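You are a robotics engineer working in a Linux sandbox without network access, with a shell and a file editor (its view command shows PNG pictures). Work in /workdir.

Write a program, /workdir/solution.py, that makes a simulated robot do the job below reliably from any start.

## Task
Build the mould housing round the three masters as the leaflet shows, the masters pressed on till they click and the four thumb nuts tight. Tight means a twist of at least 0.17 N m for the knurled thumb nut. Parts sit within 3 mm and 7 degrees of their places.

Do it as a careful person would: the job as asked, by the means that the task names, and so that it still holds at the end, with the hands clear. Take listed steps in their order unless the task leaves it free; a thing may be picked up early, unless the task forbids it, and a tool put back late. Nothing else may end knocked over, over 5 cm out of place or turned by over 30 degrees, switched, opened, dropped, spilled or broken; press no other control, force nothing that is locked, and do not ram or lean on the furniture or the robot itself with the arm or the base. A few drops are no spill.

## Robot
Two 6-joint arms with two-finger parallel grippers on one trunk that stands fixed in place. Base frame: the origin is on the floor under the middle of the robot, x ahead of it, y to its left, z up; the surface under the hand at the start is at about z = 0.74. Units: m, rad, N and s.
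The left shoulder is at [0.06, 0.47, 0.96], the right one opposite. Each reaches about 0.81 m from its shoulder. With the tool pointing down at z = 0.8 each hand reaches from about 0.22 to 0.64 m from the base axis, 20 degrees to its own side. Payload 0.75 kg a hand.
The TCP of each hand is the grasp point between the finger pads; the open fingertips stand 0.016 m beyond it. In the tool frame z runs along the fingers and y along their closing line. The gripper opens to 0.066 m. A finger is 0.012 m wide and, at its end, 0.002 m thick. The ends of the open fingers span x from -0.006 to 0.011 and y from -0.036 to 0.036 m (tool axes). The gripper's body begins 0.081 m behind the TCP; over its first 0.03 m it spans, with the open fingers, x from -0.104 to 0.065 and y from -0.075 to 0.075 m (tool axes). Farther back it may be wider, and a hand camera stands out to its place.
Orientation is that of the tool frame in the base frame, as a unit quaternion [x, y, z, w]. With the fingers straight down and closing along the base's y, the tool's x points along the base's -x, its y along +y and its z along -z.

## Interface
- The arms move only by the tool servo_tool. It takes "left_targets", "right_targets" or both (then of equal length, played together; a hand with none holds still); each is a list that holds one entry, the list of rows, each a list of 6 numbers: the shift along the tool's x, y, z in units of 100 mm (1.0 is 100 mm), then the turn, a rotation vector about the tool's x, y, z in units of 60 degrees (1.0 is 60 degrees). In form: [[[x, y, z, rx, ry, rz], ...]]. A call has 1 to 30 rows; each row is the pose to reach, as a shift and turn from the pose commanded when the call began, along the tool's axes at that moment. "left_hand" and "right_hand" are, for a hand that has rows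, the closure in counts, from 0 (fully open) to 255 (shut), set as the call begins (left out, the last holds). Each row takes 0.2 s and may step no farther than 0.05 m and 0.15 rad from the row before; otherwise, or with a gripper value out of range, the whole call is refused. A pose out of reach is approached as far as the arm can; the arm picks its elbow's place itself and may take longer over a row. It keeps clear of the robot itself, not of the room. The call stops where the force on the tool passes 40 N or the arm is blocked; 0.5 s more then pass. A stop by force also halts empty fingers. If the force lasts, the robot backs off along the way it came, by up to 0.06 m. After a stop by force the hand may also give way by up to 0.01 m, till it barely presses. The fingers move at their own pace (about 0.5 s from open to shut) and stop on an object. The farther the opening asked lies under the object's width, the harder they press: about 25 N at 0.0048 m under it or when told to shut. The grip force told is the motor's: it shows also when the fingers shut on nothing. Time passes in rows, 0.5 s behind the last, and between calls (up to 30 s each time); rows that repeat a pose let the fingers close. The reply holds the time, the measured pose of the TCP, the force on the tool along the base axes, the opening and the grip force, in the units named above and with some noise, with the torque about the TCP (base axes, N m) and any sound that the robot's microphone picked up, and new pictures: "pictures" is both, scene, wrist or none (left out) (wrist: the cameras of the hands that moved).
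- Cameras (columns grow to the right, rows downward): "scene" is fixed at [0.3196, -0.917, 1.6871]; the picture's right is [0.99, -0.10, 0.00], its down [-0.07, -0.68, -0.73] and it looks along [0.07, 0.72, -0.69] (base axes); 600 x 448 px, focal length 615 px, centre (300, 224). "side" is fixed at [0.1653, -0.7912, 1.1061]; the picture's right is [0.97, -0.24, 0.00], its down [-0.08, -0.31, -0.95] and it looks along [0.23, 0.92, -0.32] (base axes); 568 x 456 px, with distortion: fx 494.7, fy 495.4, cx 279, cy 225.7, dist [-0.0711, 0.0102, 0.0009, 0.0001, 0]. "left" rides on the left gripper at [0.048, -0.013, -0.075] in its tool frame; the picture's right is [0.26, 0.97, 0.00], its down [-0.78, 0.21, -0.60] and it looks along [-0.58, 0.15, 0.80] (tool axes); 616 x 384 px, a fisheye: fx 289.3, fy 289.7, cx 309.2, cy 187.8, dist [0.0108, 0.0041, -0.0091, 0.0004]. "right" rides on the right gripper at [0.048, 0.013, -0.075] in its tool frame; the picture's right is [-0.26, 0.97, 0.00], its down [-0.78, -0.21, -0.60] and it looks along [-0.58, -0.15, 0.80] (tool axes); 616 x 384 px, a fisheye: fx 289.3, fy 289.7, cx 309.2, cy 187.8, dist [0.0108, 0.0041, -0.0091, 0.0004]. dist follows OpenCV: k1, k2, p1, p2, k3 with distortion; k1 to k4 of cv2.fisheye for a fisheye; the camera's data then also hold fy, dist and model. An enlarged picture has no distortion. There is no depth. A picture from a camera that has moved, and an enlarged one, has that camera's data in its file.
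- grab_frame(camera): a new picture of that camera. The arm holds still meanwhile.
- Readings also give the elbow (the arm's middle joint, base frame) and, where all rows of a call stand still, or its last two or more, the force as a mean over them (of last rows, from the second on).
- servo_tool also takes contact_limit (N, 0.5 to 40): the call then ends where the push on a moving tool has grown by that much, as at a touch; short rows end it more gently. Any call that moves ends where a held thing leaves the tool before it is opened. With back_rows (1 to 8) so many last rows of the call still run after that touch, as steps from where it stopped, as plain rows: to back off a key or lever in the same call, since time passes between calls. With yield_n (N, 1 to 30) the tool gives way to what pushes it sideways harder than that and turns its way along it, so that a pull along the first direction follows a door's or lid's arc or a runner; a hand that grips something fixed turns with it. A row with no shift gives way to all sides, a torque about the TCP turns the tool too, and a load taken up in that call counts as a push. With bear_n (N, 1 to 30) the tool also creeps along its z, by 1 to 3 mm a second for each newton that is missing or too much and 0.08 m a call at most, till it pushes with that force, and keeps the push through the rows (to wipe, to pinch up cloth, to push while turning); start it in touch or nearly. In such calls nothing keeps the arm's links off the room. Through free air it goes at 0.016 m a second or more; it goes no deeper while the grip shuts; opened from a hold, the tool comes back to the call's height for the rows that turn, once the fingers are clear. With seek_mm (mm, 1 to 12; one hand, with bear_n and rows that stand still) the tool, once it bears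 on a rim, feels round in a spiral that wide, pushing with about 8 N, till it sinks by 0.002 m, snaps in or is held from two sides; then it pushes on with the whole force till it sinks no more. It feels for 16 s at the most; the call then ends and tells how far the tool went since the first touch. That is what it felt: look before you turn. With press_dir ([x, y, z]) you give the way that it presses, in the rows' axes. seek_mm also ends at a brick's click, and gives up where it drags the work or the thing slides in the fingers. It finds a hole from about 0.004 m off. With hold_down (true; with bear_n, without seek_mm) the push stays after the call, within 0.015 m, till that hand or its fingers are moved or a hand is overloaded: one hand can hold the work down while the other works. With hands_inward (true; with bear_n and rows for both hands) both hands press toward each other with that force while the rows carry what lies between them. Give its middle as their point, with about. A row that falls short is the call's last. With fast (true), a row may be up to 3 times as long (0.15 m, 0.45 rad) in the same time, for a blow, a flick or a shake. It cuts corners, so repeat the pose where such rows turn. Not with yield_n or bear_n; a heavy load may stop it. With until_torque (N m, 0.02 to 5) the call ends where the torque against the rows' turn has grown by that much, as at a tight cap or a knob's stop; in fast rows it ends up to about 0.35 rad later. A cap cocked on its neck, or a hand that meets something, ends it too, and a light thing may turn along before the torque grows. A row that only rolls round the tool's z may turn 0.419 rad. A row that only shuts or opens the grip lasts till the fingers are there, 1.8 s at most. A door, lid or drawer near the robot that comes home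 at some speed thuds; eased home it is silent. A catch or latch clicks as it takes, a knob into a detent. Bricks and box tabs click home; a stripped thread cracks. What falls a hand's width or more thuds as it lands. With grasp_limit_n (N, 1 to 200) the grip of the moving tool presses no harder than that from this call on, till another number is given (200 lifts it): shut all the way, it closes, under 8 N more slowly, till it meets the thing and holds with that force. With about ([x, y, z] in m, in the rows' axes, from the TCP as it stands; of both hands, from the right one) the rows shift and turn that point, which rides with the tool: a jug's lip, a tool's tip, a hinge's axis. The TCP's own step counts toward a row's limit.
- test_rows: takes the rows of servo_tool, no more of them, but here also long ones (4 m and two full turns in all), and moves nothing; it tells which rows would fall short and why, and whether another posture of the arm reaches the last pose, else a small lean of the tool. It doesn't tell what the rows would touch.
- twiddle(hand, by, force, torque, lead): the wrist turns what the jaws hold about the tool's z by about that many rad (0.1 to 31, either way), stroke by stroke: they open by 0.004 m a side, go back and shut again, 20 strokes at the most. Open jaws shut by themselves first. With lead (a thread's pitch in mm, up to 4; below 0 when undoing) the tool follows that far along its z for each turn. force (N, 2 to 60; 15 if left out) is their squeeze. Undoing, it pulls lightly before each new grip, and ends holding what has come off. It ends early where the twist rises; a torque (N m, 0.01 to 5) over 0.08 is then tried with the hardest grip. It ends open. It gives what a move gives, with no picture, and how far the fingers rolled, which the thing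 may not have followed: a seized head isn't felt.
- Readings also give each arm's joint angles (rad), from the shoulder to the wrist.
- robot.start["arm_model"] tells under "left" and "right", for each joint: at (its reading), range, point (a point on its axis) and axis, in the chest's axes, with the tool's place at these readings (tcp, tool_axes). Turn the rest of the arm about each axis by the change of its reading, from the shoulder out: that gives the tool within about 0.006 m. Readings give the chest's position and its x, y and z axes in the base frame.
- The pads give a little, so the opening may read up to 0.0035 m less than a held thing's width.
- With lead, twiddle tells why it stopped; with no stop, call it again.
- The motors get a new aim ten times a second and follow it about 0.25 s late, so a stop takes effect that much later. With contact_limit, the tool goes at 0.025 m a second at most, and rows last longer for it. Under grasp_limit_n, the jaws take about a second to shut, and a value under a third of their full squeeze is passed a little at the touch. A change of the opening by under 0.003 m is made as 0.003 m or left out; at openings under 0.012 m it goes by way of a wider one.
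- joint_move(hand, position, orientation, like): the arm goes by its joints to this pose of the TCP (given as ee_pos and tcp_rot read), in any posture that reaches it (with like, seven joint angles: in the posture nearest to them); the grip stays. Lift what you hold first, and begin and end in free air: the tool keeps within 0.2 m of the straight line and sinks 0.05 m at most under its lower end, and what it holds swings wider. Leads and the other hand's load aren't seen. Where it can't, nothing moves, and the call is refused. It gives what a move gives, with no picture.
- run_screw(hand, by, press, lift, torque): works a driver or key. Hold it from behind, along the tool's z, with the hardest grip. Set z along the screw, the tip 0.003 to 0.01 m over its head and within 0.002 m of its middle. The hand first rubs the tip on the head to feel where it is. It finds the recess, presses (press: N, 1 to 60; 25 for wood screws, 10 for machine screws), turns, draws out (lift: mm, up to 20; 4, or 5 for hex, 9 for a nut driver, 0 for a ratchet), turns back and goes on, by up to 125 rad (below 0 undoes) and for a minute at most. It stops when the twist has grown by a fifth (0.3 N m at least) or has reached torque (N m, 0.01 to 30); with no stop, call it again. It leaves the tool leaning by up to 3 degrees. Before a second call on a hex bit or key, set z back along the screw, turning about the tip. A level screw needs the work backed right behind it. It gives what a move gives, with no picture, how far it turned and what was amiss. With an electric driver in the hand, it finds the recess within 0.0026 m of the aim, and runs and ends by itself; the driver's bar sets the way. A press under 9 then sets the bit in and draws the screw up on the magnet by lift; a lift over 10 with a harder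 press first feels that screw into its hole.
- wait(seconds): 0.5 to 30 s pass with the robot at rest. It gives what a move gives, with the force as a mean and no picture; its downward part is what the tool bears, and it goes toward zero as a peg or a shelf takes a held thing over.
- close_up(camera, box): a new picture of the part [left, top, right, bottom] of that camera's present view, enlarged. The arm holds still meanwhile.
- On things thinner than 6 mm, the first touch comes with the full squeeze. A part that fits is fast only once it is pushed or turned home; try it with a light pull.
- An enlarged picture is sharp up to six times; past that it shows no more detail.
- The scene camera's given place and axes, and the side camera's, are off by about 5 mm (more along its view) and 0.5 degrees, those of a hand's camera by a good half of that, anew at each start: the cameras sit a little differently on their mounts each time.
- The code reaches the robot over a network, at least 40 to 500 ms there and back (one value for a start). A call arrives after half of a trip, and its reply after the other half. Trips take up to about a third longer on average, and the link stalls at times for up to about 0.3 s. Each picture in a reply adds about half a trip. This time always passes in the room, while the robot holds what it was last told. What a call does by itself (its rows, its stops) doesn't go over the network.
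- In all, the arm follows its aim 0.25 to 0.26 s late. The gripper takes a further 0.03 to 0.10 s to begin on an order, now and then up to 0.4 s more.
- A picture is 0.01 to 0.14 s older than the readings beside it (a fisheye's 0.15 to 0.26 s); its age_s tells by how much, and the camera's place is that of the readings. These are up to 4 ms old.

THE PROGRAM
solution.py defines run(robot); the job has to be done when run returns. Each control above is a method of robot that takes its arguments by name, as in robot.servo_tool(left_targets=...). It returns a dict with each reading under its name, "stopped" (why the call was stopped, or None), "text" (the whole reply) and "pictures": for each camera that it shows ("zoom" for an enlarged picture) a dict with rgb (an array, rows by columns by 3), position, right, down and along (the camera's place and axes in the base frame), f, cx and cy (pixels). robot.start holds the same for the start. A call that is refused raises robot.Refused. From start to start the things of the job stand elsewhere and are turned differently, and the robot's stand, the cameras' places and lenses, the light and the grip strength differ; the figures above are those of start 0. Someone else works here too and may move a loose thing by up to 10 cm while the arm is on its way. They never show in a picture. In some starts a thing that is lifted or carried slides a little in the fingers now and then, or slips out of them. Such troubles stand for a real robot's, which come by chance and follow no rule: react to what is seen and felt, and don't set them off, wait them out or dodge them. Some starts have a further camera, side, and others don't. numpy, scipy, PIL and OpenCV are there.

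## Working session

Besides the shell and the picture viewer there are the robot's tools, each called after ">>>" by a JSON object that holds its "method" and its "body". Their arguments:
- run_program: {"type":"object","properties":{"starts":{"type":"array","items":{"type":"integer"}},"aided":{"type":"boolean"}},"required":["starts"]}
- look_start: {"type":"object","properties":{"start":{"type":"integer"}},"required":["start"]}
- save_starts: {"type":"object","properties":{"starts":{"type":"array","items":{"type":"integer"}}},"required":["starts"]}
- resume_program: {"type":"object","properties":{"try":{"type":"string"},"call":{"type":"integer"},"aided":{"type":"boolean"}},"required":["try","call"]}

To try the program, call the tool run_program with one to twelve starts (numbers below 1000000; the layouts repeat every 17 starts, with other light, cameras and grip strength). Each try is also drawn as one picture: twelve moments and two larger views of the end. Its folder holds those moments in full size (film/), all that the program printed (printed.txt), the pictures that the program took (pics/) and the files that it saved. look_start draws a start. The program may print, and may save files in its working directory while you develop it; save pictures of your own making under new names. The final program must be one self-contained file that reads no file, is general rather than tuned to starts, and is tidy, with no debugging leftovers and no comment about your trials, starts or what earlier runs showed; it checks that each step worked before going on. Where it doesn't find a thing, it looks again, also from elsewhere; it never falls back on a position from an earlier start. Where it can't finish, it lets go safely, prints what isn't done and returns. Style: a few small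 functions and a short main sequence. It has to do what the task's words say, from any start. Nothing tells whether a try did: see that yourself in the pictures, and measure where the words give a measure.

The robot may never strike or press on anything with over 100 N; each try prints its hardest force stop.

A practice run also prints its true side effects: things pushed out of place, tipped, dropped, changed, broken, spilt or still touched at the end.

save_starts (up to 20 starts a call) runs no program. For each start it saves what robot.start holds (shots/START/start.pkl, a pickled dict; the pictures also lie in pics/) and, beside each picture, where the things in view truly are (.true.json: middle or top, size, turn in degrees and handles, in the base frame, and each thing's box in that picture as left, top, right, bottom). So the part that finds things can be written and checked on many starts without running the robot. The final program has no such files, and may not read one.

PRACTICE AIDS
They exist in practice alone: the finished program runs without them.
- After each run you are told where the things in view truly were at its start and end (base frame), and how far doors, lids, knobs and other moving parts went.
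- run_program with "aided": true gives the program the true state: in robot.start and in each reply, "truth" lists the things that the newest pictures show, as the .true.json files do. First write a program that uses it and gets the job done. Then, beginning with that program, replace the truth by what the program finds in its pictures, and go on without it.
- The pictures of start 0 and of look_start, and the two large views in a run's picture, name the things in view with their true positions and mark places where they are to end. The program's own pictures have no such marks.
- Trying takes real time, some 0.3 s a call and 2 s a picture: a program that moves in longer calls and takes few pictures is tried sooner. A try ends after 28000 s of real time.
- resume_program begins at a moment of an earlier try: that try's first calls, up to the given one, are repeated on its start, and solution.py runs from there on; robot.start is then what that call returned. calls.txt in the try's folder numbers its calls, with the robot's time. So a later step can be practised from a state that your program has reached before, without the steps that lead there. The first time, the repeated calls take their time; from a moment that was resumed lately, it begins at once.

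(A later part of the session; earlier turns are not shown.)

```bash
cd /workdir; cat src/k_nuts.py src/m_main.py exp/lib.py
```

```text
# ---------------------------------------------------------------- screwing the nuts down

PITCH, NUT_SEAT, FRAME_TOP, NUT_OPENING = 0.8 * MM, 57.5 * MM, 51 * MM, 38 * MM
TIGHT, HOLD_DOWN, TURN = 0.17, 20, 2 * np.pi


def longest_run(flags):
    edges = np.flatnonzero(np.diff(np.r_[0, flags, 0])).reshape(-1, 2)
    return slice(*max(edges, key=np.ptp, default=(0, 0)))


def stroke_arc(bench, arm, thing, step=2.5 * DEG):
    """The best clockwise sweep of grasps round a nut's axis: the first grasp, from the nut's middle, and the angle."""
    relief, seated, options = bench.relief(thing), shift(*thing.T[:2, 3], bench.plate[2, 3] + NUT_SEAT), []
    for grasp, _, _ in grasps(0, [(0, 0, 0.5)], (0, 15, 25, 35, 42, 48, 54)):
        lean = round(np.arccos(min(-grasp[2, 2], 1)) / DEG)
        arc = rot_z(-np.arange(0, 2 * TURN, step)) @ grasp @ shift(0 if lean else 3 * MM)
        joints = arm.joints(seated @ arc)
        fine = (arm.slack(seated @ arc) > 0.04) & (arm.slack(shift(z=25 * MM) @ seated @ arc) > 0) & (joints[:, 2] > 0.5)
        fine[1:] &= abs(np.diff(joints, axis=0)).max(1) < 3.3 * step
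        fine[fine] = relief.room(shift(z=-1.5 * MM) @ seated @ arc[fine], hand_points(19)) == 3
        run = longest_run(fine)
        span = min((run.stop - run.start - 1) * step, 0.75 * TURN)
        options.append((span * np.exp(-lean / 60), arc[run.start], span))
    _, first, span = best_of(options)
    if span < 15 * DEG:
        raise Trouble("the " + arm.name + " hand cannot turn the nut")
    return first, span


def hold_down(bench, arm, sweep):
    """Press the housing onto the board with the shut fingers on the frame, clear of the other hand's sweep."""
    poses, costs = prodding(arm, bench.relief(), apply(bench.plate, (0, 72 * MM * arm.side, FRAME_TOP)), (15, 30, 45, 55))
    poses, costs = poses[np.isfinite(costs)], costs[np.isfinite(costs)]
    spare = np.min([hand_gap(T, 19, poses) for T in sweep], 0, initial=60 * MM) - 20 * MM
    if not (spare > 0).any():
        raise Trouble("the " + arm.name + " hand cannot hold the housing down")
    approach = Approach(arm, poses[np.argmin(costs + 30 * MM / np.maximum(spare, 1e-9))])
    travel(bench, arm, shift(z=25 * MM) @ approach.goal, 0)
    approach.swoop(0)
    approach.push(-HOLD_DOWN * UP, 5)
    debug_step(approach, "hold")
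    if arm.load < HOLD_DOWN / 2 or approach.height < -7 * MM:
        raise Trouble("the " + arm.name + " hand misses the frame")
    return approach


class Strokes:
    """One hand at a nut on its stud: it grips, turns along an arc, lets go and goes back."""

    def __init__(self, bench, arm, slot):
        self.bench, self.arm, self.slot, self.thing = bench, arm, slot, slot.thing
        self.first, self.span = stroke_arc(bench, arm, slot.thing)
        self.at, self.twists = self.span / 2, []

    def pose(self, at):
        return pose(self.thing.T[:3, 3]) @ rot_z(-at) @ self.first

    def look(self):
        if not sight(self.bench, self.arm, self.thing, doubt((2.5, 2.5, 0.7), (0.3, 0.3, 0.01))):
            raise Trouble("the nut is not seen on its stud")

    def arrive(self):
        look_at_slot(self.bench, self.arm, self.slot)
        self.look()
        if not sits(self.bench, self.thing, self.slot):
            raise Trouble("the nut is beside its stud")
        approach = Approach(self.arm, self.pose(self.at))
        approach.swoop(10 * MM)
        approach.sink(0.5 * MM, 4 * MM)

    def move(self, end, opening=None):
        """Go to a place on the arc; if the grip is to change, the fingers first get time for that."""
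        stops = np.linspace(self.at, end, int(abs(end - self.at) / (7.6 * DEG)) + 2)
        stops = np.r_[stops[:1].repeat(0 if opening is None else 3), stops[1:]]
        done, self.at = self.arm.follow(self.pose(stops), opening, free=bool(opening)), end
        if not done or self.arm.width < 19 * MM:
            raise Trouble("the " + self.arm.name + " hand has lost the nut")

    def regrip(self, at, look):
        self.move(at, NUT_OPENING)
        if look:
            self.look()
        approach = Approach(self.arm, self.pose(at))
        debug_step(approach, "regrip")
        if approach.height < -3 * MM:
            approach.climb(-2.5 * MM)
        if approach.height > 2.5 * MM:
            approach.sink(1 * MM)
        approach.line_up(2 * MM, 2)

    def turn(self, end, opening=None):
        """Turn the nut on; gives the torque that then works against the turn, the joints' friction included."""
        angle = end - self.at
        self.move(end, opening)
        self.slot.turned += angle
        self.thing.T = shift(z=-angle * PITCH / TURN * (self.slot.turned < 6 * TURN)) @ self.thing.T
        force, moment = (np.array(self.arm.reply[self.arm.name + name]) for name in ("_force", "_moment"))
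        self.twists.append((moment + np.cross(self.arm.tool[:3, 3] - self.thing.T[:3, 3], force))[2])
        debug_turn(self)
        return self.twists[-1]

    def leave(self):
        self.arm.follow(self.arm.tool[None], NUT_OPENING, 2)
        Approach(self.arm, self.arm.tool).swoop(25 * MM)


def screw_down(bench, slot):
    """With the other hand holding the housing, run a nut down and tighten it."""
    arm = bench.arms[int(slot.T[1, 3] < 0)]
    strokes = Strokes(bench, arm, slot)
    park(bench, bench.other(arm))
    travel(bench, arm, shift(z=25 * MM) @ strokes.pose(strokes.at), NUT_OPENING)
    holder = hold_down(bench, bench.other(arm), strokes.pose(np.linspace(0, strokes.span, 16)))
    strokes.arrive()
    work(strokes)
    strokes.leave()
    strokes.look()
    holder.ease()
    holder.swoop(25 * MM)


def work(strokes):
    slot, count = strokes.slot, 0
    while slot.turned + strokes.span < 5 * TURN:
        strokes.regrip(0, count % max(round(TURN / strokes.span), 2) == 0)
        strokes.turn(strokes.span, 0)
        count += 1
    ends = np.linspace(0, strokes.span, int(strokes.span / (23 * DEG)) + 2)[1:]
    free, met = [[] for _ in ends], False
    while not met:
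        if slot.turned > 8.5 * TURN:
            raise Trouble("the nut does not get tight")
        strokes.regrip(0, count % max(round(TURN / strokes.span), 2) == 0)
        count += 1
        for k, end in enumerate(ends):
            twist = strokes.turn(end, None if k else 0)
            if free[k] and twist > np.median(free[k]) + 0.12:
                met = True
                break
            free[k].append(twist)
    for n in range(4):
        strokes.regrip(max(strokes.span / 2 - 15 * DEG, 0), True)
        for k in range(5):
            strokes.turn(strokes.at + 5 * DEG, None if k else 0)
        debug_wrench(strokes, np.median([x for f in free for x in f]))


# ---------------------------------------------------------------- the job

def get_ready(bench):
    """Find the base plate, calibrate both arms on it and find all the parts."""
    left, right = bench.arms
    park(bench, right)
    bench.calibration = Calibration(bench.arms, find_plate(bench, left))
    bench.board = bench.plate = bench.calibration.plate
    for arm in bench.arms:
        park(bench, bench.other(arm))
        calibrate(bench, arm)
    take_stock(bench)


def loose(bench, kind):
    return [thing for thing in bench.things if thing.kind is kind and thing.slot is None]


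def fit_between_posts(bench, slot):
    """Set a wall's slot midway between its two posts as they truly stand."""
    posts = apply(inv(bench.plate), [thing.T[:3, 3] for thing in bench.things if thing.kind is POST])
    ends = apply(slot.T, np.outer((1, -1), (0, slot.kind.half[1], 0)))
    a, b = posts[np.linalg.norm(posts - ends[:, None], axis=2).argmin(1)]
    slot.T = shift(*(a + b)[:2] / 2, slot.T[2, 3]) @ rot_z(np.arctan2(*(a - b)[1::-1]) - np.pi / 2)


def move_aside(bench, thing):
    """Lay a part down somewhere else, where it is in nobody's way and easy to take."""
    plan = Plan(bench, thing, next(slot for slot in bench.slots[::-1] if slot.kind is thing.kind), detour=True)
    cost, arm, *grasp = plan.first_grasp()
    debug_plan(thing, cost, arm, *grasp)
    if cost < np.inf:
        pick(bench, arm, thing, *grasp)
        put_down(bench, arm, plan.next_move(arm)[1])
    return cost < np.inf


def fetch_early(bench):
    """Bring forward the parts that the growing housing would shut off from the hands."""
    for thing in loose(bench, POST) + loose(bench, NUT):
        if thing.T[0, 3] < bench.plate[0, 3] - 0.06 or gap(thing.T, bench.plate)[0] > 0.2:
            continue
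        last = max(k for k, slot in enumerate(bench.slots) if slot.kind is thing.kind)
        to_come = [Thing(slot.kind, bench.plate @ slot.T) for slot in bench.slots[:last] if slot.thing is None]
        now, later = (pick_costs(bench, bench.relief(thing, also=also), thing).min() for also in ([], to_come))
        if later > now + 3:
            move_aside(bench, thing)


def make_room(bench, thing):
    """Move aside the loose neighbour that is most in the way of grasping a part; tells whether there was one."""
    near = [t for t in bench.things if t is not thing and t.slot is None and t.kind.topple and gap(t.T, thing.T)[0] < 0.15]
    near.sort(key=lambda t: -np.isfinite(pick_costs(bench, bench.relief(thing, t), thing)).sum())
    return any(move_aside(bench, t) for t in near[:2])


def carry(bench, thing, slot):
    """Take a part into its slot, gripping it anew on the way as often as it takes; gives the last approach."""
    for _ in range(6):
        plan = Plan(bench, thing, slot)
        cost, arm, *grasp = plan.first_grasp()
        debug_plan(thing, cost, arm, *grasp)
        if cost == np.inf and make_room(bench, thing):
            continue
        if cost == np.inf:
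            break
        pick(bench, arm, thing, *grasp)
        move, goal = plan.next_move(arm)
        if move == "pass":
            arm = hand_over(bench, arm, *goal)
            move, goal = plan.next_move(arm)
        debug_move(arm, move, goal)
        if move == "seat":
            return insert(bench, arm, slot, goal)
        put_down(bench, arm, goal)
    raise Trouble("no way is found to take the " + thing.kind.name + " to its place")


def seat(bench, slot):
    """Put a part into its slot, let it go and see that it stays."""
    if not loose(bench, slot.kind):
        raise Trouble("no " + slot.kind.name + " is found")
    fetch_early(bench)
    things = loose(bench, slot.kind)
    thing = things[0] if len(things) == 1 else min(things, key=lambda thing: Plan(bench, thing, slot).first_grasp()[0])
    approach, slot.turned = carry(bench, thing, slot), 0
    if slot.kind in MASTERS:
        push_till_click(bench, approach, 24)
    let_go(bench, approach.arm)
    if slot.kind is NUT:
        look_at_slot(bench, approach.arm, slot)
    seats = bench.plate @ slot.T @ thing.kind.likes
    thing.T = seats[gap(seats, thing.T)[1].argmin()]
    if not sight(bench, approach.arm, thing, doubt((1.2, 1.2, 0.2), (0.3, 0.3, 2))) or not sits(bench, thing, slot):
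        raise Trouble("the " + slot.kind.name + " is not seen in its place")
    return thing


def fill(bench, slot):
    """One line of the leaflet: the part in its place and, if it is to be, pressed on or screwed tight."""
    if slot.kind.tone == "blue":
        fit_between_posts(bench, slot)
    slot.thing = next((thing for thing in loose(bench, slot.kind) if sits(bench, thing, slot)), None) or seat(bench, slot)
    slot.thing.slot = slot
    if slot.kind in MASTERS and not clicked(bench):
        press_home(bench, slot.thing)
        if not clicked(bench):
            raise Trouble("the " + slot.kind.name + " does not click")
    if slot.kind is NUT:
        screw_down(bench, slot)
    slot.done = True


def set_aside(bench, arm):
    """Lay what a hand still holds on the nearest free place that it can reach."""
    thing = arm.held
    Approach(arm, arm.tool).climb(25 * MM)
    relief, level = bench.relief(thing), settled(bench, thing.kind, arm.tool @ arm.hold)
    level = pose((0, 0, level[2, 3] - apply(level, thing.kind.shape.corners)[:, 2].min()), level[:3, :3])
    poses = (free_spots(bench, relief)[:, None] @ rot_z(np.arange(24) * 15 * DEG) @ level).reshape(-1, 4, 4)
    costs = strain(arm, relief, poses @ inv(arm.hold), arm.width) + 9 * (relief.room(shift(z=MM) @ poses, thing.kind.shape.skin(4 * MM)) < 3)
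    put_down(bench, arm, poses[costs.argmin()])


def free_hands(bench):
    """Let go of everything safely and take both hands out of the way."""
    for arm in bench.arms:
        if arm.holding:
            with contextlib.suppress(Trouble):
                set_aside(bench, arm)
        arm.held = None
        if gap(arm.tool, rest_pose(arm))[0] > 0.03:
            arm.grip(min(arm.width + 14 * MM, OPENING))
            arm.follow(arm.way(arm.tool, raised(arm, arm.tool, 0.06), 10 * MM), free=False)
    for arm in sorted(bench.arms, key=lambda arm: -arm.tool[2, 3]):
        park(bench, arm)


def persist(bench, step, *arguments, tries=5):
    """Do a step; after a mishap free the hands, look at everything anew and try again."""
    for arm in bench.arms:
        arm.unlucky.clear()
    for attempt in range(tries):
        try:
            if attempt:
                free_hands(bench)
            if attempt and not bench.blind:
                take_stock(bench)
            return step(bench, *arguments)
        except (Trouble, bench.robot.Refused) as trouble:
            print("Mishap:", trouble)
            for arm in bench.arms:
                arm.unlucky.append(arm.tool)
            debug_trouble(bench)
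    raise Trouble("too many mishaps")


def run(robot):
    bench = Bench(robot)
    try:
        persist(bench, get_ready, tries=3)
        for slot in bench.slots:
            persist(bench, fill, slot)
    except Trouble:
        print("Not done:", ", ".join(slot.kind.name for slot in bench.slots if not slot.done))
    with contextlib.suppress(Trouble):
        persist(bench, free_hands, tries=2)


import pickle, time, os, traceback
np.set_printoptions(precision=1,suppress=True,linewidth=200)
KINDS={'egg':EGG,'cone':CONE,'crystal':CRYSTAL,'post':POST,'long':LONG_WALL,'short':SHORT_WALL,'frame':FRAME,'nut':NUT}
def v6(T): return to_vector(T)*([1000]*3+[1/DEG]*3)
class Counted:
    def __init__(s,robot,n=0): s.r,s.n,s.start,s.Refused=robot,n,robot.start,robot.Refused; s.t=robot.start['time']; s.truth=None
    def __getattr__(s,k):
        f=getattr(s.r,k)
        def g(**kw):
            s.n+=1; r=f(**kw); s.t=r.get('time',s.t)
            if r.get('stopped'): log('   STOP',k,r['stopped'],[l for l in r['text'].split('\n') if not l.startswith(('left_','right_','chest','time','left joints','right joints'))])
            for l in r['text'].split('\n'):
                if l.startswith('heard'): log('   ',l)
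            return r
        return g
BENCH=[None]; _init=Bench.__init__
def init(self,robot): _init(self,robot); BENCH[0]=self
Bench.__init__=init
ROB=[None]; LOG=open('log.txt','w',buffering=1)
def log(*a): print('[%d %.0f]'%(ROB[0].n,ROB[0].t),*a,file=LOG)
def save_state(bench,slots,f):
    pickle.dump(dict(n=bench.robot.n,plate=bench.plate,droop=[a.droop for a in bench.arms],cal=(bench.calibration.x,bench.calibration.eyes,bench.calibration.sightings),arms=[(a.errors,a.eye,a.aim,a.hold,bench.things.index(a.held) if a.held else None) for a in bench.arms],
      things=[(t.kind.name,t.T,None if t.slot is None else slots.index(t.slot)) for t in bench.things],slots=[(s.T,s.done) for s in slots],pics={k:v for k,v in bench.robot.start['pictures'].items() if k in('left','right')}),open(f,'wb'))
def load_state(robot,f):
    S=pickle.load(open(f,'rb')); robot.start['pictures']=S['pics']; robot.n=S.get('n',0); b=Bench(robot); b.blind=False; slots=b.slots
    b.calibration=Calibration(b.arms,np.eye(4)); b.calibration.x,b.calibration.eyes,b.calibration.sightings=S['cal']
    b.board=b.calibration.plate; b.plate=S.get('plate',b.board)
    for s,(T,d) in zip(slots,S.get('slots',[])): s.T,s.done=T,d
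    for a,d in zip(b.arms,S.get('droop',[])): a.droop=d
    for n,T,sl in S['things']:
        t=Thing([k for k in KINDS.values() if k.name==n][0],T); b.things.append(t)
        if sl is not None: t.slot=slots[sl]; slots[sl].thing=t
    for a,(e,eye,aim,hold,k) in zip(b.arms,S['arms']): a.errors,a.eye,a.aim,a.hold=e,eye,aim,hold; a.held=None if k is None else b.things[k]; a.adrift=False
    return b,slots
NS=[0]
def snap(view,items=(),tag=''):
    im=view.rgb[...,::-1].copy()
    for k,(shape,T) in enumerate(items):
        e,at,n=visible_edges(view,shape,T,[x for x in items if x[1] is not T],limit=1500)
        for p in at: cv2.circle(im,(int(p[0]*16),int(p[1]*16)),10,[(255,0,255),(0,255,255),(255,255,0)][k%3],-1,cv2.LINE_AA,4)
    cv2.putText(im,tag,(5,18),0,.6,(0,0,255),2); NS[0]+=1; cv2.imwrite('s%03d.jpg'%NS[0],im)
def rel(bench,T):
    R=inv(bench.board)@T; return np.r_[R[:3,3]*1000,np.arccos(np.clip(R[2,2],-1,1))/DEG,np.arctan2(*(R[1::-1,2] if abs(R[2,2])<.9 else R[1::-1,0]))/DEG]
def err(arm,T): return np.r_[(arm.tool[:3,3]-T[:3,3])*1000,v6(arm.tool@inv(T))[3:]]
def truth(bench,thing):
    tr=bench.robot.grab_frame(camera='scene').get('truth') or []
    key=[n for n,v in KINDS.items() if v is thing.kind][0]; c=[t for t in tr if key in t['name']]
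    if not c: return None
    P=np.round((bench.board[:3,3]-(.47,.04,.763))/.05)*.05+(.47,.04,.763)
    t=min(c,key=lambda t:np.linalg.norm(t['centre']-P-rel(bench,thing.T)[:3]*MM))
    return np.r_[(t['centre']-P)*1000,t['tilt'],t['yaw']]
OBS=[]
def keep(view): return {k:v for k,v in vars(view).items() if k not in('screens','slopes')}
def debug_fit(bench,arm,view,thing,fit):
    tag='%d %s %s'%(NS[0]+1,thing.kind.name,'held' if arm.held is thing else '')
    snap(view,[(thing.kind.shape,fit.T)],tag); log('  ',tag,'fit',rel(bench,fit.T),'sup %.2f'%fit.support,fit.count,'change',v6(inv(thing.T)@fit.T))
    pickle.dump(dict(kind=thing.kind.name,T=fit.T,T0=thing.T,held=arm.held is thing,view=keep(view),width=arm.width,tool=arm.tool,plate=bench.plate,things=[(t.kind.name,t.T) for t in bench.things if t is not thing],board=bench.board),open('o%03d.pkl'%NS[0],'wb'))
def debug_plate(bench,view,fit,covers,shape):
    sc=view.screens; view.screens=sc+covers; snap(view,[(shape,fit.T)],'%d plate'%(NS[0]+1)); view.screens=sc; log('  ',NS[0],'plate' if shape is PLATE else 'byframe',rel(bench,fit.T),'sup %.2f'%fit.support,fit.count)
def debug_step(ap,tag): (steplog if tag=='regrip' else log)('    %s h %.1f stray %.2f load %.1f w %.1f'%(tag,ap.height*1000,ap.stray*1000,ap.arm.load,ap.arm.width*1000))
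STEPS=open('steps.txt','w',buffering=1)
def steplog(s): print('[%d]'%ROB[0].n,s,file=STEPS)
_step=Approach.step
def step(self,rise,gain=.6):
    _step(self,rise,gain); a=self.arm; steplog('%s dz %.1f h %.1f miss %s rot %s load %.1f w %.1f'%(a.name[0],rise*1000,self.height*1000,(apply(a.tool,self.focus)-apply(self.goal,self.focus))[:2]*1000,v6(a.tool@inv(self.goal))[3:],a.load,a.width*1000))
Approach.step=step
def debug_turn(s):
    a=s.arm; r=a.reply; M=np.array(r[a.name+'_moment']); lag=(a.joints(a.target)-a.joints(a.tool))*STIFFNESS; o=s.bench.other(a).name
    steplog('   turn %.0f at %.0f %s tw %.2f mz %.2f Mv %.2f lag6 %.2f w %.1f ff %.0f F %s hold %.0f'%(s.slot.turned/DEG,s.at/DEG,err(a,s.pose(s.at)),s.twists[-1],-M@a.tool[:3,2],M[2],lag[5],a.width*1000,r[a.name+'_finger_force'],np.array(r[a.name+'_force']),r[o+'_force'][2]))
def debug_wrench(s,net): log('   WRENCH %.3f'%net,' '.join('%.2f'%t for t in s.twists[-5:]),'turned %.0f'%(s.slot.turned/DEG),s.arm.name,'span %.0f'%(s.span/DEG),'lean %.0f'%(np.arccos(min(-s.first[2,2],1))/DEG))
def debug_stock(bench,survey):
    log('STOCK',len(survey.views),'views; missing',[(k.name,missing(bench,k)) for k in KIT if missing(bench,k)],'cpu %.0f'%time.process_time())
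    log('   '+'; '.join('%s %s'%(t.kind.name,rel(bench,t.T).round().astype(int).tolist()) for t in bench.things if t.slot is None))
    pickle.dump(dict(views=[keep(w)|dict(tool=w.screens[0][1]) for w in survey.views],board=bench.board,plate=bench.plate,things=[(t.kind.name,t.T,t.slot is not None) for t in bench.things]),open('survey%d.pkl'%bench.robot.n,'wb'))
def debug_plan(thing,cost,arm,skew,like,number): log(' plan',thing.kind.name,rel(BENCH[0],thing.T).round(),'skew %.0f'%(skew/DEG) if skew else '','cost %.1f'%cost,arm.name,'angle %.0f w %.0f'%(np.arccos(-thing.kind.grasps[number][2,2])/DEG,thing.kind.widths[number]/MM),'cpu %.0f'%time.process_time())
def debug_move(arm,move,goal): log('  ',move,arm.name,'lean %.0f'%(np.arccos(np.clip(-(goal@inv(arm.hold))[2,2],-1,1))/DEG),v6(goal)[:3])
def debug_trouble(bench):
    log('TROUBLE',' < '.join('%s:%d'%(f.name,f.lineno) for f in traceback.extract_tb(sys.exc_info()[2])[::-1]),sys.exc_info()[1]); TROUBLES.append(1)
    if len(TROUBLES)>MAXTROUBLE: raise SystemError('enough')
import sys
TROUBLES=[]; MAXTROUBLE=8; RESUME=None; LAST=99
def run(robot):
    robot=ROB[0]=Counted(robot)
    try:
        if RESUME: bench,slots=load_state(robot,'/workdir/runs/'+RESUME)
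        else:
            bench=Bench(robot); slots=bench.slots; persist(bench,get_ready,tries=3); C=bench.calibration; log('plate',v6(bench.plate),'res %.2f'%np.std(C.misses(C.x)[31:]))
        for k,slot in enumerate(slots):
            if k>LAST: break
            if slot.done: continue
            save_state(bench,slots,'state%d.pkl'%k); log('=== slot',k,slot.kind.name)
            persist(bench,fill,slot)
        save_state(bench,slots,'state%d.pkl'%(k+(k<=LAST)))
        persist(bench,free_hands,tries=2); log('DONE'); print('DONE')
    except (Trouble,SystemError) as e: log('GAVE UP',e); print('GAVE UP at',k)
    print('calls',robot.n,'time %.0f'%robot.t,'cpu %.0f'%time.process_time())
```

```bash
cd /workdir; cat src/a_math.py src/d_arm.py src/g_bench.py
```

```text
import contextlib
import functools
import itertools

import cv2
import numpy as np
from scipy.spatial import ConvexHull
from scipy.spatial.transform import Rotation

MM = 0.001
DEG = np.pi / 180
UP = np.array([0.0, 0.0, 1.0])


class Trouble(Exception):
    """A step did not work out."""


# ---------------------------------------------------------------- rigid motions

def unit(v):
    v = np.asarray(v, float)
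    return v / np.maximum(np.linalg.norm(v, axis=-1, keepdims=True), 1e-12)


def pose(p=(0, 0, 0), R=np.eye(3)):
    """The 4 x 4 matrix of a place and a rotation; stacks of either give a stack."""
    p = np.asarray(p, float)
    T = np.zeros(np.broadcast_shapes(p.shape[:-1], R.shape[:-2]) + (4, 4))
    T[..., :3, :3], T[..., :3, 3], T[..., 3, 3] = R, p, 1
    return T


def shift(x=0.0, y=0.0, z=0.0):
    return pose(np.stack(np.broadcast_arrays(x, y, z), -1))


def turn(vector):
    vector = np.asarray(vector, float)
    return pose(R=Rotation.from_rotvec(vector.reshape(-1, 3)).as_matrix().reshape(vector.shape + (3,)))


def rot_x(a):
    return turn(np.multiply.outer(a, (1, 0, 0)))


def rot_y(a):
    return turn(np.multiply.outer(a, (0, 1, 0)))


def rot_z(a):
    return turn(np.multiply.outer(a, (0, 0, 1)))


def inv(T):
    R = np.swapaxes(T[..., :3, :3], -1, -2)
    return pose(-(R @ T[..., :3, 3:])[..., 0], R)


def apply(T, points):
    points = np.asarray(points, float)
    if points.ndim == 1:
        return T[..., :3, :3] @ points + T[..., :3, 3]
    return points @ np.swapaxes(T[..., :3, :3], -1, -2) + T[..., None, :3, 3]


def about(point, T):
    """The motion T, made about a point instead of the origin."""
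    return pose(point) @ T @ pose(-np.asarray(point))


def to_vector(T):
    """Shift and rotation vector of a pose."""
    turns = Rotation.from_matrix(T[..., :3, :3].reshape(-1, 3, 3)).as_rotvec()
    return np.concatenate([T[..., :3, 3], turns.reshape(T.shape[:-2] + (3,))], -1)


def from_vector(v):
    return pose(v[..., :3], turn(v[..., 3:])[..., :3, :3])


def between(A, B, shares):
    """Poses at these shares of the straight way from A to B."""
    return A @ from_vector(np.multiply.outer(shares, to_vector(inv(A) @ B)))


def gap(A, B):
    """Distance and angle between two poses."""
    v = to_vector(inv(A) @ B)
    return np.linalg.norm(v[..., :3], axis=-1), np.linalg.norm(v[..., 3:], axis=-1)


def swing(a, b):
    """The shortest turn that takes direction a to direction b."""
    return turn(unit(np.cross(a, b)) * np.arctan2(np.linalg.norm(np.cross(a, b)), np.dot(a, b)))


def wrap(a, period=2 * np.pi):
    return (a + period / 2) % period - period / 2


def best_of(options):
    """The option whose first entry is the greatest."""
    return max(options, key=lambda option: option[0])


def doubt(shift_mm, turn_deg):
    """Covariance of a pose from its standard deviations, one for all axes or one for each."""
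    return np.diag(np.r_[np.ones(3) * shift_mm * MM, np.ones(3) * turn_deg * DEG] ** 2)


def seen_from(T, spread):
    """A covariance given along the base's axes, along those of a pose."""
    turned = np.kron(np.eye(2), T[:3, :3].T)
    return turned @ spread @ turned.T


# ---------------------------------------------------------------- arms

UPPER_ARM, ELBOW_OFFSET, FOREARM, HAND = 0.3, 0.05955, 0.3, 0.19975
JOINT_LOW = np.array([-2.9, -1.7, 0.33, -2.7, 0.2, -2.95])
JOINT_HIGH = np.array([2.9, 1.25, 3.0, 2.7, 2.12, 2.95])
FRICTION = np.array([[4, 2, 9, 3, 3, 4], [0, 22, 0, 0, 0, 0]]) * 1e-3
WEIGHT = np.array([[0, 2, -6, 0, -2, 0], [0, -52, 0, 0, 0, 0]]) * 1e-3
STIFFNESS = np.array([43, 265, 227, 10.4, 37, 10.4])
OPENING, SIDE_LIMIT = 66 * MM, 0.56


def forward(shoulder, q):
    """Tool pose at these six joint angles."""
    q = np.moveaxis(q, -1, 0)
    elbow = pose(shoulder) @ rot_z(q[0]) @ rot_y(q[1]) @ shift(ELBOW_OFFSET, 0, UPPER_ARM)
    wrist = elbow @ rot_y(q[2]) @ rot_z(q[3]) @ shift(z=FOREARM)
    return wrist @ rot_y(q[4]) @ rot_z(q[5]) @ shift(z=HAND)


def backward(shoulder, T):
    """Joint angles for a tool pose, with the elbow up."""
    x, y, z = np.moveaxis(T[..., :3, 3] - HAND * T[..., :3, 2] - shoulder, -1, 0)
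    upper, slant = np.hypot(ELBOW_OFFSET, UPPER_ARM), np.arctan2(ELBOW_OFFSET, UPPER_ARM)
    bend = np.arccos(np.clip((x * x + y * y + z * z - upper ** 2 - FOREARM ** 2) / (2 * upper * FOREARM), -1, 1))
    waist = np.arctan2(y, x)
    lift = np.arctan2(np.hypot(x, y), z) - np.arctan2(FOREARM * np.sin(bend), upper + FOREARM * np.cos(bend)) - slant
    R = inv(rot_z(waist) @ rot_y(lift + bend + slant)) @ T
    return np.stack([waist, lift, bend + slant, np.arctan2(R[..., 1, 2], R[..., 0, 2]),
                     np.arccos(np.clip(R[..., 2, 2], -1, 1)), np.arctan2(R[..., 2, 1], -R[..., 2, 0])], -1)


def corrected(shoulder, T, errors):
    """Where the tool truly is at a reading, given the errors of the joints' zeros and of the shoulder's place."""
    return forward(shoulder + errors[6:], backward(shoulder, T) + errors[:6])


def hand_down(p, roll=0.0, lean=0.0, heading=0.0):
    """The tool pointing down, its camera toward the robot; then rolled, and leaned toward a heading."""
    return pose(p) @ rot_z(heading) @ rot_y(-lean) @ rot_z(roll - heading) @ rot_y(np.pi)


class Arm:
    """One arm. All poses are true ones: the readings and commands are corrected by the joints' offsets."""

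    def __init__(self, robot, name):
        self.robot, self.name, self.reply = robot, name, robot.start
        self.side = 1 if name == "left" else -1
        self.shoulder = np.array([0.06, 0.47 * self.side, 0.96])
        self.errors, self.droop, self.held, self.hold, self.heard = np.zeros(9), np.zeros(6), None, None, ""
        self.aim, self.adrift, self.unlucky = self.reading(), True, []
        self.lens = View(robot.start["pictures"][name])
        self.eye = inv(self.aim) @ self.lens.T

    def reading(self):
        turned = Rotation.from_quat(self.reply[self.name + "_tcp_rot"]).as_matrix()
        return pose(self.reply[self.name + "_ee_pos"], turned)

    def corrected(self, T):
        return corrected(self.shoulder, T, self.errors)

    @property
    def tool(self):
        return self.corrected(self.reading())

    @property
    def target(self):
        return self.corrected(self.aim)

    @property
    def width(self):
        return self.reply[self.name + "_width"]

    @property
    def load(self):
        return self.reply[self.name + "_force"][2]

    @property
    def holding(self):
        return self.held is not None and self.width > 0.35 * self.held.kind.widths.min()

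    @property
    def fingers(self):
        return finger_shape(round(self.width / 2 / MM))

    def joints(self, T):
        return backward(self.shoulder + self.errors[6:], T) - self.errors[:6]

    def slack(self, T):
        """How far the joints stay from their limits, and the wrist from the table's side; below zero is out of reach."""
        q = self.joints(T)
        beside = SIDE_LIMIT - abs(T[..., 1, 3] - HAND * T[..., 1, 2])
        return np.minimum(np.minimum(q - JOINT_LOW, JOINT_HIGH - q).min(-1), 10 * beside)

    def play(self, poses, opening=None, **options):
        """Command a run of poses, one for each row; tells whether it ran to its end."""
        if opening is not None:
            options[self.name + "_hand"] = int(round(255 * np.clip(1 - opening / OPENING, 0, 1)))
        stops = np.r_[[self.aim], forward(self.shoulder, self.joints(np.reshape(poses, (-1, 4, 4))))]
        steps, angles = gap(stops[:-1], stops[1:])
        counts = np.maximum(steps / 0.048, angles / 0.145).astype(int) + 1
        aims = np.concatenate([between(a, b, np.arange(1, n + 1) / n) for a, b, n in zip(stops, stops[1:], counts)])
        for part in np.array_split(aims, (len(aims) + 20) // 21):
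            rows = to_vector(inv(self.aim) @ part) / np.repeat([0.1, np.pi / 3], 3)
            self.take(self.robot.servo_tool(**{self.name + "_targets": [rows.tolist()]}, **options))
            if self.reply["stopped"]:
                self.aim, self.adrift = self.reading(), True
                return False
            self.aim = part[-1]
        return True

    def take(self, reply):
        self.reply = reply
        self.heard += " ".join(line for line in reply["text"].splitlines() if line.startswith("heard"))

    def drive(self, joints, opening=None, **options):
        return self.play(forward(self.shoulder + self.errors[6:], joints + self.errors[:6]), opening, **options)

    def follow(self, poses, opening=None, rest=1, free=True):
        """Go through poses, commanding each joint ahead by as much as friction and weight hold it back."""
        q = self.joints(np.r_[[self.tool], poses])
        reach = np.hypot(*(poses[:, :3, 3] - HAND * poses[:, :3, 2] - self.shoulder)[:, :2].T)[:, None]
        friction, weight = (base + reach * rate for base, rate in (FRICTION, WEIGHT))
        sense = np.tanh(np.diff(q, axis=0) / 0.004)
        ahead = q[1:] + friction * sense + weight + self.droop
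        done = self.drive(np.r_[ahead, ahead[[-1] * rest]], opening)
        if done and free and len(poses) > 4:
            self.droop += np.clip(q[-1] - self.joints(self.tool), -0.01, 0.01) * (0, 0.3, 0.3, 0, 0.2, 0)
        return done

    def rates(self, point):
        """How a point on the tool moves, and how the tool turns, for each joint."""
        tool = self.tool
        moved = forward(self.shoulder + self.errors[6:], self.joints(tool) + self.errors[:6] + 1e-6 * np.eye(6))
        return np.c_[apply(moved, point) - apply(tool, point), to_vector(moved @ inv(tool))[:, 3:]].T / 1e-6

    def grip(self, opening):
        return self.play(self.target, opening)

    def zero(self):
        """Make the commanded pose a known one."""
        turned = Rotation.from_matrix(self.aim[:3, :3]).as_quat()
        self.take(self.robot.joint_move(hand=self.name, position=self.aim[:3, 3].tolist(), orientation=turned.tolist(),
                                        like=list(self.reply[self.name + "_joint angles"])))
        self.adrift = False

    def way(self, start, end, step=0.04, angle=0.13):
        """Poses along the even motion of all joints from one pose to another."""
        shoulder = self.shoulder + self.errors[6:]
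        q = backward(shoulder, np.array([start, end]))
        count = 1
        while True:
            poses = forward(shoulder, np.linspace(q[0], q[1], count + 1))
            steps, angles = gap(poses[:-1], poses[1:])
            excess = max(steps.max() / step, angles.max() / angle)
            if excess <= 1:
                return poses[1:]
            count = int(np.ceil(count * excess))

    def view(self, picture):
        """A picture from this hand's camera, with the camera's true place and the fingers in front of it."""
        view = View(picture)
        view.read, view.T, view.screens = self.reading(), self.tool @ self.eye, [(self.fingers, self.tool)]
        return view

    def look(self, points=None, margin=12):
        """A picture, enlarged round the points if some are given."""
        if points is None:
            return self.view(self.robot.grab_frame(camera=self.name)["pictures"][self.name])
        pixels = np.clip(self.lens.project(apply(inv(self.tool @ self.eye), points)), 0, self.lens.size)
        distance = np.linalg.norm(np.mean(points, 0) - (self.tool @ self.eye)[:3, 3])
        half = np.clip(max(np.ptp(pixels, axis=0).max() / 2 + margin, 13 / distance), 55, 170)
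        middle = np.clip((pixels.min(0) + pixels.max(0)) / 2, half, self.lens.size - half)
        box = [int(edge) for edge in np.r_[middle - half, middle + half]]
        return self.view(self.robot.close_up(camera=self.name, box=box)["pictures"]["zoom"])


# ---------------------------------------------------------------- moving about

class Bench:
    """The two arms and what is known of the things before them."""

    def __init__(self, robot):
        self.robot, self.arms = robot, [Arm(robot, name) for name in ("left", "right")]
        self.things, self.slots, self.blind, self.calibration = [], leaflet(), True, None
        self.board = self.plate = shift(0.47, 0, PLATE_HEIGHT)

    def move_plate(self, T):
        for thing in self.things:
            if thing.slot is not None:
                thing.T = T @ inv(self.plate) @ thing.T
        self.plate = T

    def other(self, arm):
        return self.arms[arm is self.arms[0]]

    def relief(self, *without, also=()):
        held = [arm.held for arm in self.arms]
        things = [thing for thing in self.things if thing not in without and thing not in held]
        return Relief(self.board, self.plate, things + list(also), self.leaflet_edge(), self.blind)

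    def leaflet_edge(self):
        """How far the hands may go toward the leaflet, all along the board: farther where a part lies out there."""
        y = np.arange(-0.6, 0.6, 0.01)
        edge = np.full_like(y, LEAFLET_EDGE * MM)
        for thing in self.things:
            x, middle = apply(inv(self.board), thing.T[:3, 3])[:2]
            edge = np.maximum(edge, min(x + 0.035, 0.21) - 0.4 * np.maximum(abs(y - middle) - 0.03, 0))
        return y, edge


def screens(bench, T, thing=None):
    """What may hide a thing at a pose: the racks, other things close to it, and the fingers that hold it."""
    near = [t for t in bench.things if t is not thing and np.linalg.norm(t.T[:3, 3] - T[:3, 3]) < 0.13]
    hands = [(arm.fingers, arm.tool) for arm in bench.arms if thing and arm.held is thing]
    return [(t.kind.shape, t.T) for t in near] + [(FITTINGS, bench.board)] + hands


def load_points(arm):
    points = hand_points(round(arm.width / 2 / MM))
    if arm.held is None:
        return points
    return np.r_[points, apply(arm.hold, arm.held.kind.shape.skin(4 * MM))]


def hand_gap(tool, half_opening, poses):
    """How far a hand at each of these poses stays from one at the tool's pose."""
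    points = apply(inv(tool) @ poses, np.r_[PALM.skin(25 * MM), finger_shape(6).skin(20 * MM)])
    return np.minimum(PALM.distance(points), finger_shape(half_opening).distance(points)).min(-1)


def rest_pose(arm):
    return hand_down((0.22, 0.44 * arm.side, 1.0))


def raised(arm, T, height):
    """A pose this much higher, drawn in toward the shoulder as far as the arm's reach demands."""
    inward = unit((arm.shoulder - T[:3, 3]) * (1, 1, 0))
    poses = pose(height * UP + np.outer(np.arange(0, 0.1, 0.005), inward)) @ T
    return poses[np.argmax(arm.slack(poses) > 0.02)]


def route(bench, arm, goal):
    """A clear way to a pose: straight by the joints, or over the top."""
    relief, points, start = bench.relief(), load_points(arm), arm.tool
    best, far = (0, None), np.hypot(*(goal - start)[:2, 3]) > 0.04
    least = [max(bench.board[2, 3] + LOOSE_TOP - apply(T, points)[:, 2].min(), 0) * far for T in (start, goal)]
    for rise, drop in np.add(sorted(itertools.product((0, 0.03, 0.06, 0.1, 0.16), repeat=2), key=sum), least):
        stops = [start] + [raised(arm, T, h) for T, h in ((start, rise), (goal, drop)) if h] + [goal]
        fine = np.concatenate([arm.way(a, b, 8 * MM, 0.05) for a, b in zip(stops, stops[1:])])
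        room = relief.room(fine, points)
        inner = relief.room(shift(z=-10 * MM) @ fine, points)[4:-4]
        level = room.min() and room.min() + min(inner, default=3)
        if level > best[0]:
            best = level, stops
        if level >= min(room[0], room[-1]) + 3:
            break
    if not best[0]:
        raise Trouble("no clear way for the " + arm.name + " arm")
    return np.concatenate([arm.way(a, b) for a, b in zip(best[1], best[1][1:])])


def travel(bench, arm, goal, opening=None):
    if not arm.follow(route(bench, arm, goal), opening, 2) or gap(arm.tool, goal)[0] > 28 * MM:
        raise Trouble("the " + arm.name + " arm was stopped on its way")


def park(bench, arm):
    if gap(arm.tool, rest_pose(arm))[0] > 0.03:
        travel(bench, arm, rest_pose(arm))
    if arm.adrift:
        arm.zero()


def viewpoints(bench, arm, point, distances, leans=(0, 20, 40)):
    """Poses within reach and clear of everything in which the camera sees a point just past the fingertips."""
    heading = np.arctan2(*(point - arm.shoulder)[1::-1])
    poses = np.array([hand_down((0, 0, 0), heading + roll * DEG, lean * DEG, heading + side * DEG)
                      for roll in range(-150, 151, 30) for lean in leans for side in (-50, 0, 50)[lean == 0:3 - (lean == 0)]])
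    sight = unit(FINGERTIP - arm.eye[:3, 3])
    poses = np.concatenate([pose(point - apply(poses, arm.eye[:3, 3] + distance * sight)) @ poses for distance in distances])
    poses = poses[arm.slack(poses) > 0.08]
    return poses[bench.relief().room(shift(z=-10 * MM) @ poses, load_points(arm)) == 3]


def find_plate(bench, arm):
    """Look down from one place after another till the plate is seen, stripe and all."""
    for x, y, roll in [(0.3, 0.15, 0), (0.4, 0.2, -0.4), (0.28, 0.05, 0.3), (0.36, 0.33, -0.8), (0.42, 0.1, -1.2)]:
        T = hand_down((x, y * arm.side, 1.06), roll * arm.side, 0.15, -0.7 * arm.side)
        if arm.slack(T) < 0:
            continue
        travel(bench, arm, T)
        view = arm.look()
        guess = spot_plate(view)
        fits = [sight_plate(view, guess @ rot_z(half_turn)) for half_turn in (0, np.pi)]
        stripes = [apply(fit.T, np.linspace((-62.5, -50, 0), (-62.5, 50, 0), 21) * MM) for fit in fits]
        reds = [(view.clear(s) & (tone_level(view.sample(view.pixels(s)), "red") > 30)).sum() for s in stripes]
        if max(reds) > 7 and fits[np.argmax(reds)].support > 0.55:
            return fits[np.argmax(reds)].T
    raise Trouble("the base plate is not found")


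def calibrate(bench, arm, count=8):
    """Sight the plate from postures that differ as much as possible, and solve for the arm's errors."""
    poses = viewpoints(bench, arm, bench.plate[:3, 3], (0.21, 0.26), (0, 15, 30, 45))
    joints = arm.joints(poses) * (3, 3, 3, 2, 2, 1)
    chosen = [np.argmin(abs(joints[:, 5]))]
    while len(chosen) < count:
        chosen.append(np.linalg.norm(joints[:, None] - joints[chosen], axis=2).min(1).argmax())
    views = []
    for T in poses[sorted(chosen, key=lambda k: joints[k, 5])]:
        travel(bench, arm, T)
        views.append(arm.look(apply(arm.tool, arm.fingers.corners[arm.fingers.corners[:, 2] > 0]), 35))
    fits = [sight_plate(view, bench.plate) for view in views]
    good = [(view, fit) for view, fit in zip(views, fits) if fit.support > 0.55]
    if len(good) < count / 2 + 1:
        raise Trouble("the plate is seen too seldom to calibrate the " + arm.name + " arm")
    for view, fit in good:
        bench.calibration.add(arm, view, fit)
    bench.calibration.eyes[bench.arms.index(arm)] = fit_fingers(arm, views[::3])
    bench.calibration.solve()
    bench.board = bench.plate = bench.calibration.plate


def overview(bench, arm, x, y, distance=0.3):
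    """A wide picture round a place of the board, as much from above as the arm can."""
    poses = viewpoints(bench, arm, apply(bench.board, (x * MM, y * MM, -BOARD_DEPTH * MM)), (distance,), (0, 12, 24, 36))
    if not len(poses):
        return []
    cameras = poses @ arm.eye
    cost = 3 * cameras[:, 2, 2] + abs(cameras[:, 0, 0]) + 0.2 * abs(arm.joints(poses) - arm.joints(arm.tool)).max(1)
    travel(bench, arm, poses[cost.argmin()], OPENING)
    return [arm.look()]
```

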